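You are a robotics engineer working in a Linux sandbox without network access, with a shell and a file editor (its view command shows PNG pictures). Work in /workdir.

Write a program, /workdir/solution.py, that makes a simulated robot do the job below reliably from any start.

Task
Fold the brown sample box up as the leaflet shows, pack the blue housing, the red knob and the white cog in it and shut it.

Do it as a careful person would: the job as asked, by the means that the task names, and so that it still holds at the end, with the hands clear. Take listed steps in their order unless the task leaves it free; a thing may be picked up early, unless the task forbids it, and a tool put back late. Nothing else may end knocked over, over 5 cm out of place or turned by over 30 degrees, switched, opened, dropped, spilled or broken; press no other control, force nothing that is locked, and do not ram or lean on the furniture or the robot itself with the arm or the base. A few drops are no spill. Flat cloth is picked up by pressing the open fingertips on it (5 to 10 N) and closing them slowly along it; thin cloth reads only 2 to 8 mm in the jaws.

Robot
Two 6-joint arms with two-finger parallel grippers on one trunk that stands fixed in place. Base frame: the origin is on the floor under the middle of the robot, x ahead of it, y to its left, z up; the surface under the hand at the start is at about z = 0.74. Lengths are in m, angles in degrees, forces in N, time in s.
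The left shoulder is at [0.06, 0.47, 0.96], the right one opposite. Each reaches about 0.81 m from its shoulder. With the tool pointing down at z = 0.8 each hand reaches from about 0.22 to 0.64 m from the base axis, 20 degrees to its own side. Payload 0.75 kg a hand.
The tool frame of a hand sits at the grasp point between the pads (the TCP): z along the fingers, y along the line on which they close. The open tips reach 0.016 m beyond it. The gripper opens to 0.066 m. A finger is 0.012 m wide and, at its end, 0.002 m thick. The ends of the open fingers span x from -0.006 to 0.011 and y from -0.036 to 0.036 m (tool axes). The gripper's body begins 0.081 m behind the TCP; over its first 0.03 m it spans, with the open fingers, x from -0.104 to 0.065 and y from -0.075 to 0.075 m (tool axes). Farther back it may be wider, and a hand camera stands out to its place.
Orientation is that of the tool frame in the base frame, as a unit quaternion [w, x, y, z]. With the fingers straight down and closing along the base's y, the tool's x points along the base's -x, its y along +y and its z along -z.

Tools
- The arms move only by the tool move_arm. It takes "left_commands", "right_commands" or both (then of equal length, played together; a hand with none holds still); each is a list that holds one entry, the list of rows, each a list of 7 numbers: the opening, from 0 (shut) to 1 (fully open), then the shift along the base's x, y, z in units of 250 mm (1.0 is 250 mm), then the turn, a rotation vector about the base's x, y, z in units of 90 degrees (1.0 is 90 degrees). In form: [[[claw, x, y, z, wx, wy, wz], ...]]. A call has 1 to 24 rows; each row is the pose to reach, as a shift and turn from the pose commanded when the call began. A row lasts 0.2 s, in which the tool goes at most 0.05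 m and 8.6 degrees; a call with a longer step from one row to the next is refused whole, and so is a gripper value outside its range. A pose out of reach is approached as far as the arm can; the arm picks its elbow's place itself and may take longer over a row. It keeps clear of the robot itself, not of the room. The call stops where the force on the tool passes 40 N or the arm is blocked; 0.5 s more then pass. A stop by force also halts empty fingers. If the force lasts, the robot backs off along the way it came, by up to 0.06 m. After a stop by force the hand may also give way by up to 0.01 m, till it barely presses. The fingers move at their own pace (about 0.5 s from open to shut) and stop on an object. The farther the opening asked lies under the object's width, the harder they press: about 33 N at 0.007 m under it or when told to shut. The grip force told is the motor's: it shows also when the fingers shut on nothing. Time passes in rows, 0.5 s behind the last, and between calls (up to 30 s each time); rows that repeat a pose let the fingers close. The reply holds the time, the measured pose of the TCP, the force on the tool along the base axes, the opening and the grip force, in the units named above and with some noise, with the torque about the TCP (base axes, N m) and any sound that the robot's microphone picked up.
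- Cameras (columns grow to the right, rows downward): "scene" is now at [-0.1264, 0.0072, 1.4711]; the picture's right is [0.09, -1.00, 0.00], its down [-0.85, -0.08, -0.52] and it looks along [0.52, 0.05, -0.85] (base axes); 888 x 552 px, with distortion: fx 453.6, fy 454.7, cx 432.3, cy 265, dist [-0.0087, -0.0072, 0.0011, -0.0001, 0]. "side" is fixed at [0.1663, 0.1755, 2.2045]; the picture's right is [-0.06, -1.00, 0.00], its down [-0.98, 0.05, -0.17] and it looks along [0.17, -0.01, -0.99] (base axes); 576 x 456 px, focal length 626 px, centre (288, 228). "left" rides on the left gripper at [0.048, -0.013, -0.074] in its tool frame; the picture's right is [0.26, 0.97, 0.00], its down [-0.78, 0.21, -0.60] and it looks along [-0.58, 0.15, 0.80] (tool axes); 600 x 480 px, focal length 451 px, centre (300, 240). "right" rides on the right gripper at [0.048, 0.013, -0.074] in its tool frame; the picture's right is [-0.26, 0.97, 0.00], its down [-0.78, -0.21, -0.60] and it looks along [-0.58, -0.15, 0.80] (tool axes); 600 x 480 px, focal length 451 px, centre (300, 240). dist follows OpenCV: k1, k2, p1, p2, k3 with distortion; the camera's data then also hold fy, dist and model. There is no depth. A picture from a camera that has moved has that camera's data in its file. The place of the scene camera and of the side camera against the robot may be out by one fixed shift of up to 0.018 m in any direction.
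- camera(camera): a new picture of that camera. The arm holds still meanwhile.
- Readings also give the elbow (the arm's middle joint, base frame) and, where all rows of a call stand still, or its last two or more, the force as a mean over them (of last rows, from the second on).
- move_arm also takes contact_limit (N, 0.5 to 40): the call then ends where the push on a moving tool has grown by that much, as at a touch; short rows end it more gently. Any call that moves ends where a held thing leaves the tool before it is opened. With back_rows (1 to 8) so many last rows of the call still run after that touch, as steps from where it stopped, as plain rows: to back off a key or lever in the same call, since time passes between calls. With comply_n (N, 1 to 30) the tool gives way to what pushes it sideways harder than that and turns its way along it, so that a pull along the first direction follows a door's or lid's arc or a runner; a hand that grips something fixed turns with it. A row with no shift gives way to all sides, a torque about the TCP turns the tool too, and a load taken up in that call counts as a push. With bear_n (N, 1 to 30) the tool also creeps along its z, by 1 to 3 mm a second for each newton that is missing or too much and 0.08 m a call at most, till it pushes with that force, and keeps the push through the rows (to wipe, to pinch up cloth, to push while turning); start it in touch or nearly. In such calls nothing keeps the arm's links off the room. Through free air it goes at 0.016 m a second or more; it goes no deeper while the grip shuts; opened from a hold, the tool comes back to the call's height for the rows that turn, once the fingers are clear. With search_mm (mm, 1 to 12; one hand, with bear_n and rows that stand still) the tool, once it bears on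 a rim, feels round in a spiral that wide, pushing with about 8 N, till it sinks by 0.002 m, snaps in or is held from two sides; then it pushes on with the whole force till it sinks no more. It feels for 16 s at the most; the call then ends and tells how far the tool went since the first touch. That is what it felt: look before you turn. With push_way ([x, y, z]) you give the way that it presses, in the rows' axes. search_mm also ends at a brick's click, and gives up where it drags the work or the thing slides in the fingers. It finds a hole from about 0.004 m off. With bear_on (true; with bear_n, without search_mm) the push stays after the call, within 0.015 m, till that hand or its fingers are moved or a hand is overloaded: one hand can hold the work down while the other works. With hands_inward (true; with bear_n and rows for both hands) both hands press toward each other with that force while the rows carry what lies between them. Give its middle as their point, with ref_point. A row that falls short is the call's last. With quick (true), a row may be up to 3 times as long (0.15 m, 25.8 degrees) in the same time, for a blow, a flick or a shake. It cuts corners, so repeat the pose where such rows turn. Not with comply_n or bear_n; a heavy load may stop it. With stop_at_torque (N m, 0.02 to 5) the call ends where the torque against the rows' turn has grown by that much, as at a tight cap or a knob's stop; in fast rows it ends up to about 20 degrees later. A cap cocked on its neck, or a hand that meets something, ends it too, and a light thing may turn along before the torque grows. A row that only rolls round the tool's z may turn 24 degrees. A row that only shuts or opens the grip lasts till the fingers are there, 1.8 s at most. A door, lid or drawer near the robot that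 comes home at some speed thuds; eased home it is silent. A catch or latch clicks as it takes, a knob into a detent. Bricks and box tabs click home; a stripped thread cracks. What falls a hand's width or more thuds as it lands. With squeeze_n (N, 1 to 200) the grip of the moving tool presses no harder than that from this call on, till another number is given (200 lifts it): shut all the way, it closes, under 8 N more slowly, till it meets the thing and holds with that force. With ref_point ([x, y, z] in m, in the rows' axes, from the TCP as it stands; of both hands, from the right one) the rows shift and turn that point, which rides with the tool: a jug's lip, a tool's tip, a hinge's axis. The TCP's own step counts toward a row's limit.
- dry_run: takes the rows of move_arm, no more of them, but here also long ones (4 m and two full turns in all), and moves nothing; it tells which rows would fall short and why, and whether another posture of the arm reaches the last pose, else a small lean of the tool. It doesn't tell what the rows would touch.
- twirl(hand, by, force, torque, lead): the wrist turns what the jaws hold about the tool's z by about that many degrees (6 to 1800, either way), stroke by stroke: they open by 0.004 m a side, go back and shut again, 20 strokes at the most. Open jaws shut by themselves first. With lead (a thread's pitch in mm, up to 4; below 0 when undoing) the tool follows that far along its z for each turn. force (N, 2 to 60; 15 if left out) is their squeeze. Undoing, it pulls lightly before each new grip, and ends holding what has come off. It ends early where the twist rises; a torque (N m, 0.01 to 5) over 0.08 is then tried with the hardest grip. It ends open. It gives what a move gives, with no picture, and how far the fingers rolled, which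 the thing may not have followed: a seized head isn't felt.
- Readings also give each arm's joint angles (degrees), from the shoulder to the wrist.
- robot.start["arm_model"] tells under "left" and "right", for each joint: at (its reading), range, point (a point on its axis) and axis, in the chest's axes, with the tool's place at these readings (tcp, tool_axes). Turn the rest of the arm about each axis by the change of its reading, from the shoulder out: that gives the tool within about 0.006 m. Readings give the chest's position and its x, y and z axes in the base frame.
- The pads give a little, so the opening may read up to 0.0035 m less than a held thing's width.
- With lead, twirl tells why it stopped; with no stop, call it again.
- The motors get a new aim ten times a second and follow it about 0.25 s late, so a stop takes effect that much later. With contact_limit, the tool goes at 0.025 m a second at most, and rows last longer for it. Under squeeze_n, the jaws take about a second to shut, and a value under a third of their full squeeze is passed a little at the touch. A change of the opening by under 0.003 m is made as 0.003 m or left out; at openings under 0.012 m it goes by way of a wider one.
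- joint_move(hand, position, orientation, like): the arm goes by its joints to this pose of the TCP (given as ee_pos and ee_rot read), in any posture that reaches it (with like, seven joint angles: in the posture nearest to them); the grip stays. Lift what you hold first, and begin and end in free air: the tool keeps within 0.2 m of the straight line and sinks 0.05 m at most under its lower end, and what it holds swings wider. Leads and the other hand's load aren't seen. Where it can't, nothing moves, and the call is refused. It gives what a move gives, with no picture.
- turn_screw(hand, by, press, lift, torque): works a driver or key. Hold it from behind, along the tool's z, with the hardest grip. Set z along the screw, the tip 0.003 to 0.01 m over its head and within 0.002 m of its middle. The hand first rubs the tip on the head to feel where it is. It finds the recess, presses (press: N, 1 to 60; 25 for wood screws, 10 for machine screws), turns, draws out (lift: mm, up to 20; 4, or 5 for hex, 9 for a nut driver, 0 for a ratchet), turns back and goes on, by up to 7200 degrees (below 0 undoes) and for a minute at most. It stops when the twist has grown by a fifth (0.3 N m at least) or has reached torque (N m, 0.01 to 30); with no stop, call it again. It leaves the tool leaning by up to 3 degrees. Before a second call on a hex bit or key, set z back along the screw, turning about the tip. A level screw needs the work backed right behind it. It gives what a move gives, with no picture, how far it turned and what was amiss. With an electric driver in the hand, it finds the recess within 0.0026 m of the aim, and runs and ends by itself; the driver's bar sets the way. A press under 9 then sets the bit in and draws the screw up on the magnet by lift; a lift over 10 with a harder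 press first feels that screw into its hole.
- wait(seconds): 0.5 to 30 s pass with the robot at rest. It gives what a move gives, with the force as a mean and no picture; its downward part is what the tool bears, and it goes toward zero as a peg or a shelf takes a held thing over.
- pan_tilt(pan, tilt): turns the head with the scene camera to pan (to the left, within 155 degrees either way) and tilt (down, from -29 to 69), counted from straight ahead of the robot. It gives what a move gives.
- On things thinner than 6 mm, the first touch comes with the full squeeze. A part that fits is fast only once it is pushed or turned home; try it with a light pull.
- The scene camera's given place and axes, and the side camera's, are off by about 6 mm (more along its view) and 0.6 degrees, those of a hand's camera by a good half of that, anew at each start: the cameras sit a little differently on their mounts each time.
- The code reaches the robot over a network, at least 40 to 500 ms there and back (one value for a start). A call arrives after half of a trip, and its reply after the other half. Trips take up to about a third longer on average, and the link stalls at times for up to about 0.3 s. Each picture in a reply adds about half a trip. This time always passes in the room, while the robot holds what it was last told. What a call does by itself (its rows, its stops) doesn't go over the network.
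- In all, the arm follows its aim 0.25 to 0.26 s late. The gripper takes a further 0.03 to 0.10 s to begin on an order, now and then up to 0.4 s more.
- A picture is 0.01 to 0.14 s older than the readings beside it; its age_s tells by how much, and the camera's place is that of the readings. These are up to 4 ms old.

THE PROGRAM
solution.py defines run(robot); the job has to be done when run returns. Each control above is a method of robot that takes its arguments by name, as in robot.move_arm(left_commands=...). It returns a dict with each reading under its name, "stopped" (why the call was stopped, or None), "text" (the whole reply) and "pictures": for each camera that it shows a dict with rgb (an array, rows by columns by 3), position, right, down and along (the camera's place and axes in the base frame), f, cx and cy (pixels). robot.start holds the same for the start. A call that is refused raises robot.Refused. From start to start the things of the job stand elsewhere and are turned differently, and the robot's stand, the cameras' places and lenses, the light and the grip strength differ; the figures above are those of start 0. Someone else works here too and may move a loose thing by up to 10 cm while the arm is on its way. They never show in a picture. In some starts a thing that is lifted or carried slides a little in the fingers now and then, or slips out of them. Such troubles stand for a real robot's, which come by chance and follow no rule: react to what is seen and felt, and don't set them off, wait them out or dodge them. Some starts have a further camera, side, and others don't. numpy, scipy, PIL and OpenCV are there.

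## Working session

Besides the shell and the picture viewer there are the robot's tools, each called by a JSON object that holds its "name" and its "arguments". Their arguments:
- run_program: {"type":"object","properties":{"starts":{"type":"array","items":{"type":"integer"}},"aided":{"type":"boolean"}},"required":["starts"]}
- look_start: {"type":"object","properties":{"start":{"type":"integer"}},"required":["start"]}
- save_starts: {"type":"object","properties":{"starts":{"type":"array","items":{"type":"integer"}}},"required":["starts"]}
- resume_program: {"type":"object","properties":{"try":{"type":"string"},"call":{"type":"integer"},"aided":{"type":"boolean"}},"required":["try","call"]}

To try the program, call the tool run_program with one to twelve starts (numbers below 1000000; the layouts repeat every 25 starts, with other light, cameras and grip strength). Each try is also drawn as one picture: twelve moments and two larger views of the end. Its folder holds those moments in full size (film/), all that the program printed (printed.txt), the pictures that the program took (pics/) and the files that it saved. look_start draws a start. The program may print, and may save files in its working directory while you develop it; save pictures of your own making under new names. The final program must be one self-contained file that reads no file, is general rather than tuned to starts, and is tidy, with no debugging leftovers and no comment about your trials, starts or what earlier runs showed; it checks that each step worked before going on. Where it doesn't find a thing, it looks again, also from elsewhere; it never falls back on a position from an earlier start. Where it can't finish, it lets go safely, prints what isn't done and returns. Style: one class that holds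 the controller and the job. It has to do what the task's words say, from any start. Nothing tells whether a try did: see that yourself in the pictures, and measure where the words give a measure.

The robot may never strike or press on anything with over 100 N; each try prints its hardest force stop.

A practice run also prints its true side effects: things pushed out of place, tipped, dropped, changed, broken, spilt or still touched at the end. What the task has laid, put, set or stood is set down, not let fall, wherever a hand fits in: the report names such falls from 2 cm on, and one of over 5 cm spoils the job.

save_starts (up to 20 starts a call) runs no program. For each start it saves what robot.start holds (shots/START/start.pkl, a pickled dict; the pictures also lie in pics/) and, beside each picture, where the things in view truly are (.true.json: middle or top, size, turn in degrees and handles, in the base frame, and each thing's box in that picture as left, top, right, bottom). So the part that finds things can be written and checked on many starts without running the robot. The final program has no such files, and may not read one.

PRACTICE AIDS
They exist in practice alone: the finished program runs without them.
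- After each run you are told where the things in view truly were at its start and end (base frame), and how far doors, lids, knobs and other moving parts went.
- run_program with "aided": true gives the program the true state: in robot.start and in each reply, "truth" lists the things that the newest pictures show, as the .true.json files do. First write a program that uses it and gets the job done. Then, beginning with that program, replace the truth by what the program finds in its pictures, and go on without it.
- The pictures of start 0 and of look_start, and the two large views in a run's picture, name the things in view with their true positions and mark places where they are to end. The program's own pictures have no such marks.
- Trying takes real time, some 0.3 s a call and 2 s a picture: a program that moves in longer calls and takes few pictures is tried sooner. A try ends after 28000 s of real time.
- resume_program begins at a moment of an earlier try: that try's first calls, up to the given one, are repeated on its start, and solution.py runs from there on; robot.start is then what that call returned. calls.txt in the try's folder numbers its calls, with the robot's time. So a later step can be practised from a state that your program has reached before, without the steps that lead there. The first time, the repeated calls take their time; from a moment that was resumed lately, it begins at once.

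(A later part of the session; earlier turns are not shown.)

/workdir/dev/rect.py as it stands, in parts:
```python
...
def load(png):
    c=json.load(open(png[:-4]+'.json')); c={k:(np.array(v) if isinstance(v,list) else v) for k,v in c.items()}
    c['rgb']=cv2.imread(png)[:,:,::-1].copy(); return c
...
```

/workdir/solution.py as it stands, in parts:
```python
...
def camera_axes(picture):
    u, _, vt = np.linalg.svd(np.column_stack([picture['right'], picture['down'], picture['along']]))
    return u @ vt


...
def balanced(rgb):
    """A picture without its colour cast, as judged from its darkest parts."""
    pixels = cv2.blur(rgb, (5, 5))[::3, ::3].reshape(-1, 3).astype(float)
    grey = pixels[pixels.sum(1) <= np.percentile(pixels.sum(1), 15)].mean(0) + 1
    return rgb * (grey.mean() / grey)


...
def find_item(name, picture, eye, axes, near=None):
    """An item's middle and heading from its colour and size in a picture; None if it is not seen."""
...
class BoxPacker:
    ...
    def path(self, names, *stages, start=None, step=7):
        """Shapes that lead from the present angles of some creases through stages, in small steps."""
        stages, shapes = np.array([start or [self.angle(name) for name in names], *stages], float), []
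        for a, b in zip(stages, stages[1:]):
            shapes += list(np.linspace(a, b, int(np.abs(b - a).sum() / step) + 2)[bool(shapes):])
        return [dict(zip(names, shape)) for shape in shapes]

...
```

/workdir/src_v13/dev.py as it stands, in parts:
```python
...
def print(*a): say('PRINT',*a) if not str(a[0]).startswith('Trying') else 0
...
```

View /workdir/v/final_ends.png

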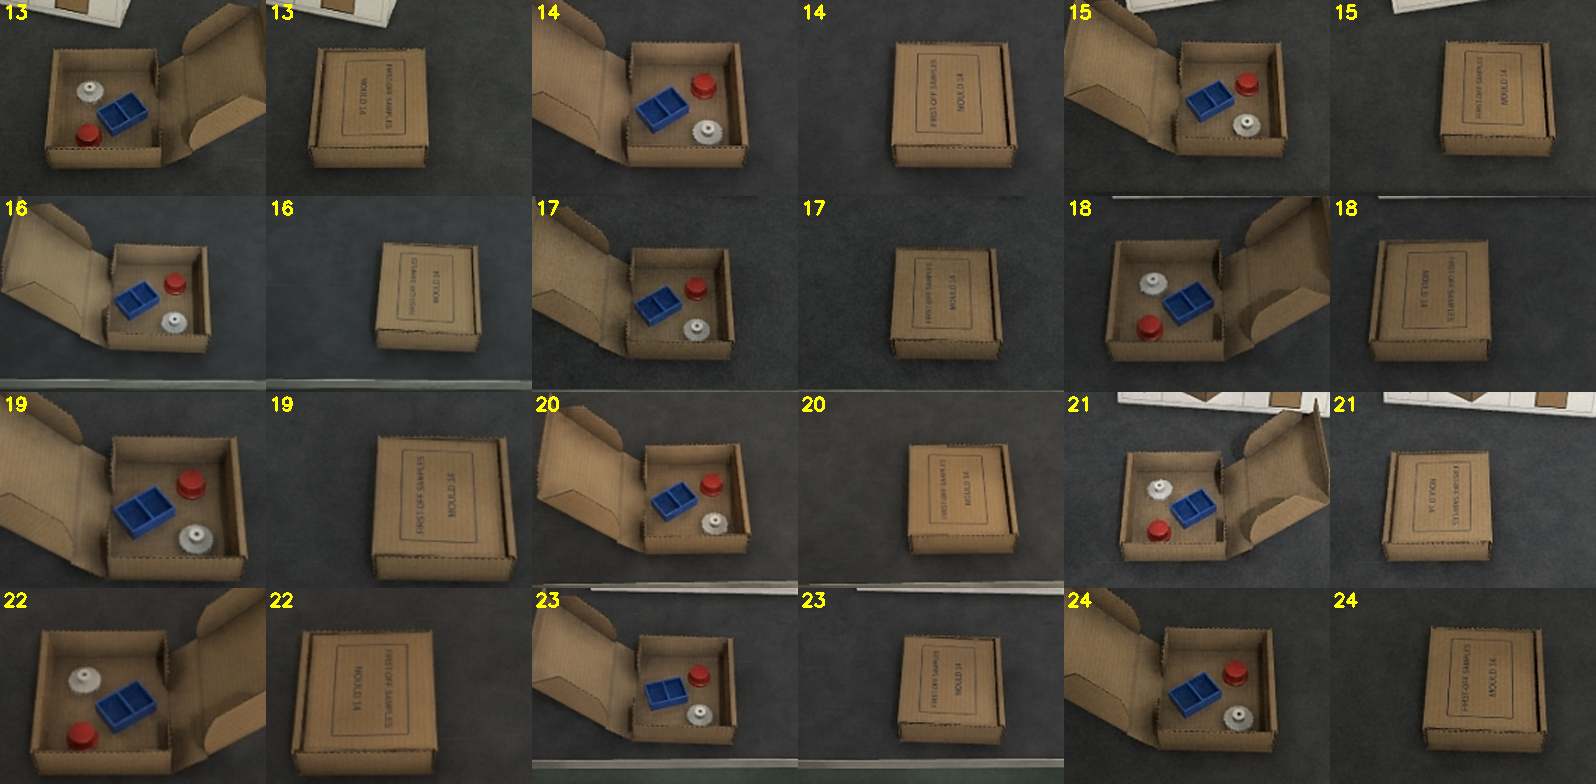

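```bash
cd /workdir && cmp solution.py runs/090_start13/solution.py && echo same && python3 - <<'E'
import glob,cv2,json,os,numpy as np, solution as S
for s,n in (13,'cog'),(18,'cog'),(20,'knob'):
    last=None; out=[]
    for f in sorted(glob.glob(f'runs/090_start{s}/pics/*.png'),key=lambda f:int(os.path.basename(f).split('_')[0])):
        if 'scene' not in f or os.path.basename(f).startswith('000'): continue
        p=json.load(open(f[:-4]+'.json')); p['rgb']=S.balanced(cv2.imread(f)[...,::-1].copy())
        it=S.find_item(n,p,np.array(p['position']),S.camera_axes(p))
        if it and (last is None or np.linalg.norm(it.centre-last)>.015): out.append(f"{os.path.basename(f)[:-10]}:{(it.centre[:2]*1e3).round()}"); last=it.centre
    print(s,n,*out)
E
grep -n "#" solution.py | grep -v -- "-----" | cut -c1-150; grep -c "^class " solution.py
```

```text
same
13 cog 007:[ 418. -241.] 151:[ 331. -267.] 177:[ 520. -355.] 834:[430.  70.]
18 cog 007:[ 353. -312.] 150:[ 304. -413.] 866:[437.  71.]
20 knob 008:[ 308. -215.] 115:[ 290. -310.] 850:[431. -78.]
22:TABLE = 0.74                              # height of the table top
23:CARD = 0.003                              # thickness of the card
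24:CARD_COLOUR = np.array([1.21, 1, 0.75])   # its red, green and blue in white light
25:OPEN = 0.066                              # widest opening of the jaws
26:TIP = 0.016                               # from the TCP to the fingertips
27:DECK = (0.17, 0.83)                       # x and z of the front edge of the robot's own deck
29:# Where both arms reach the box for each kind of work: x, y and the least distance from the table's edge.
40:# Sizes, the fingertips' height over the floor in a grip, and the place on the box's bottom (mm).
112:STIFFNESS = np.array([80, 265, 250, 72, 140, 10.4])               # of each joint, N m per radian
113:MOST_GIVE = 0.068                                                 # how far a command may lie beyond a contact
114:STICTION = np.array([0.07, 0.32, 0.22, 0.17, 0.22, 0.18]) * RAD   # by how much the joints stop short
115:DRAG = np.array([0, 0.78, 0.81, 0, 0, 0]) * RAD                   # and how much more per metre of the weight's lever
116:SAG = np.array([0, 1.64, 1.78, 8.3, 4.7, 0]) * RAD                # how far they droop per metre of that lever
117:OFFSET = np.array([0.6, 0.85, 0.85, 1.8, 1.7, 2.9]) * RAD         # usual steady error of their readings
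118:PLAY = np.array([0.22, 0.18, 0.18, 0.7, 0.38, 1.1]) * RAD         # and its usual change from move to move
235:# Flaps that are lifted by an edge: their length, places along the edge, and where the box is pinned meanwhile (mm).
243:MIDDLE, GYRATION = 0.061j, 0.165   # the flat blank's centre of friction, and the radius at which that acts
244:PLANE = np.array([1, 1j, 0])       # takes a point to the table's plane, as a complex number
246:# The parts of the state: the box's x, y and heading, its creases, the joints' errors and the head camera's.
668:        # Until the table has been mapped, only a narrow strip of it counts as free.
1294:        # A stage: the wall's angle, the bend over its top, the finger's lever on the inner wall, the hand's tilt.
1
```

View /workdir/runs/090_start21/film.png

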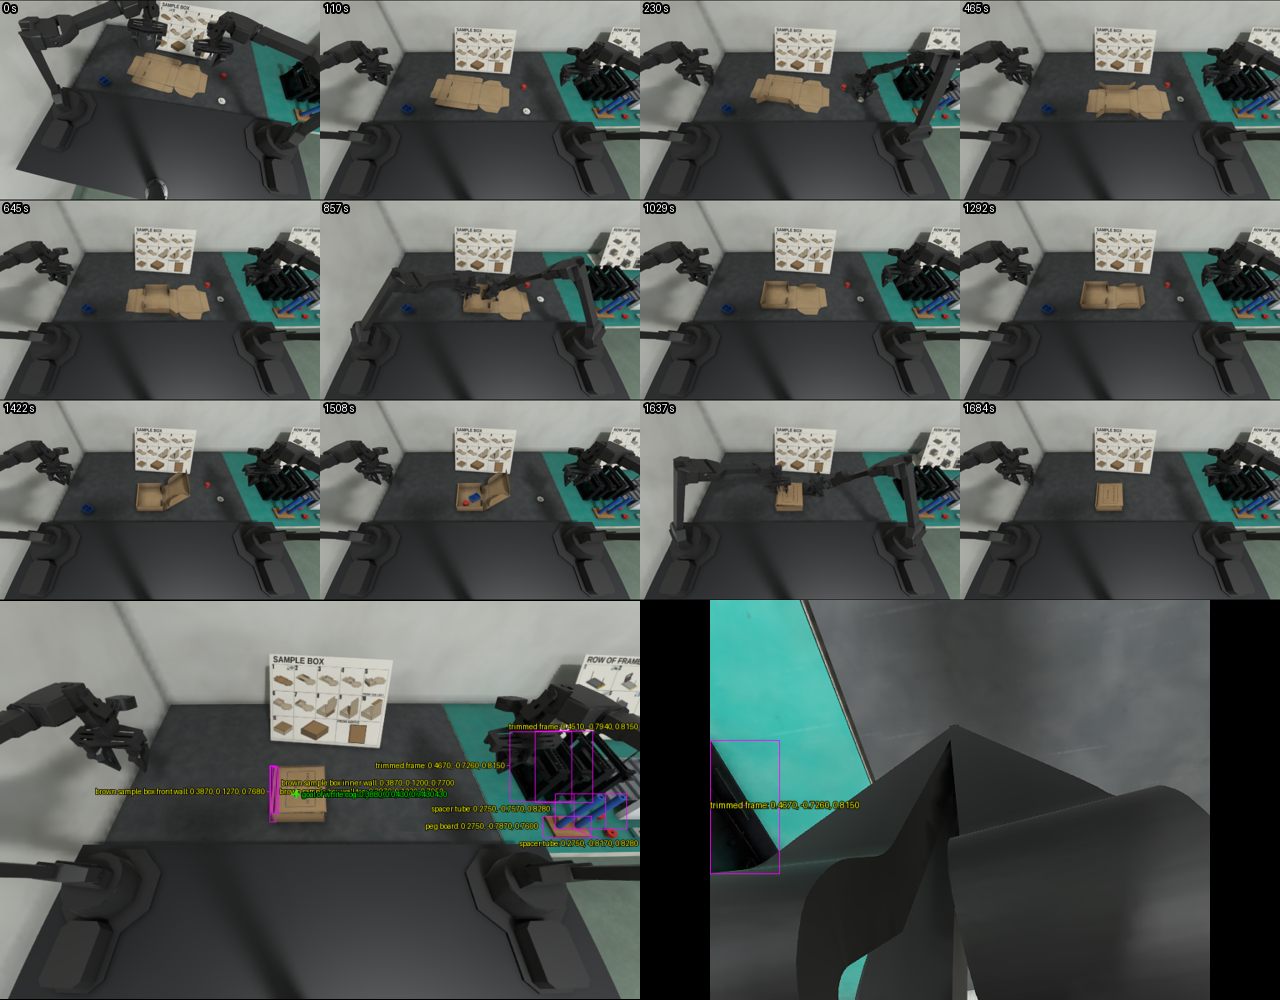

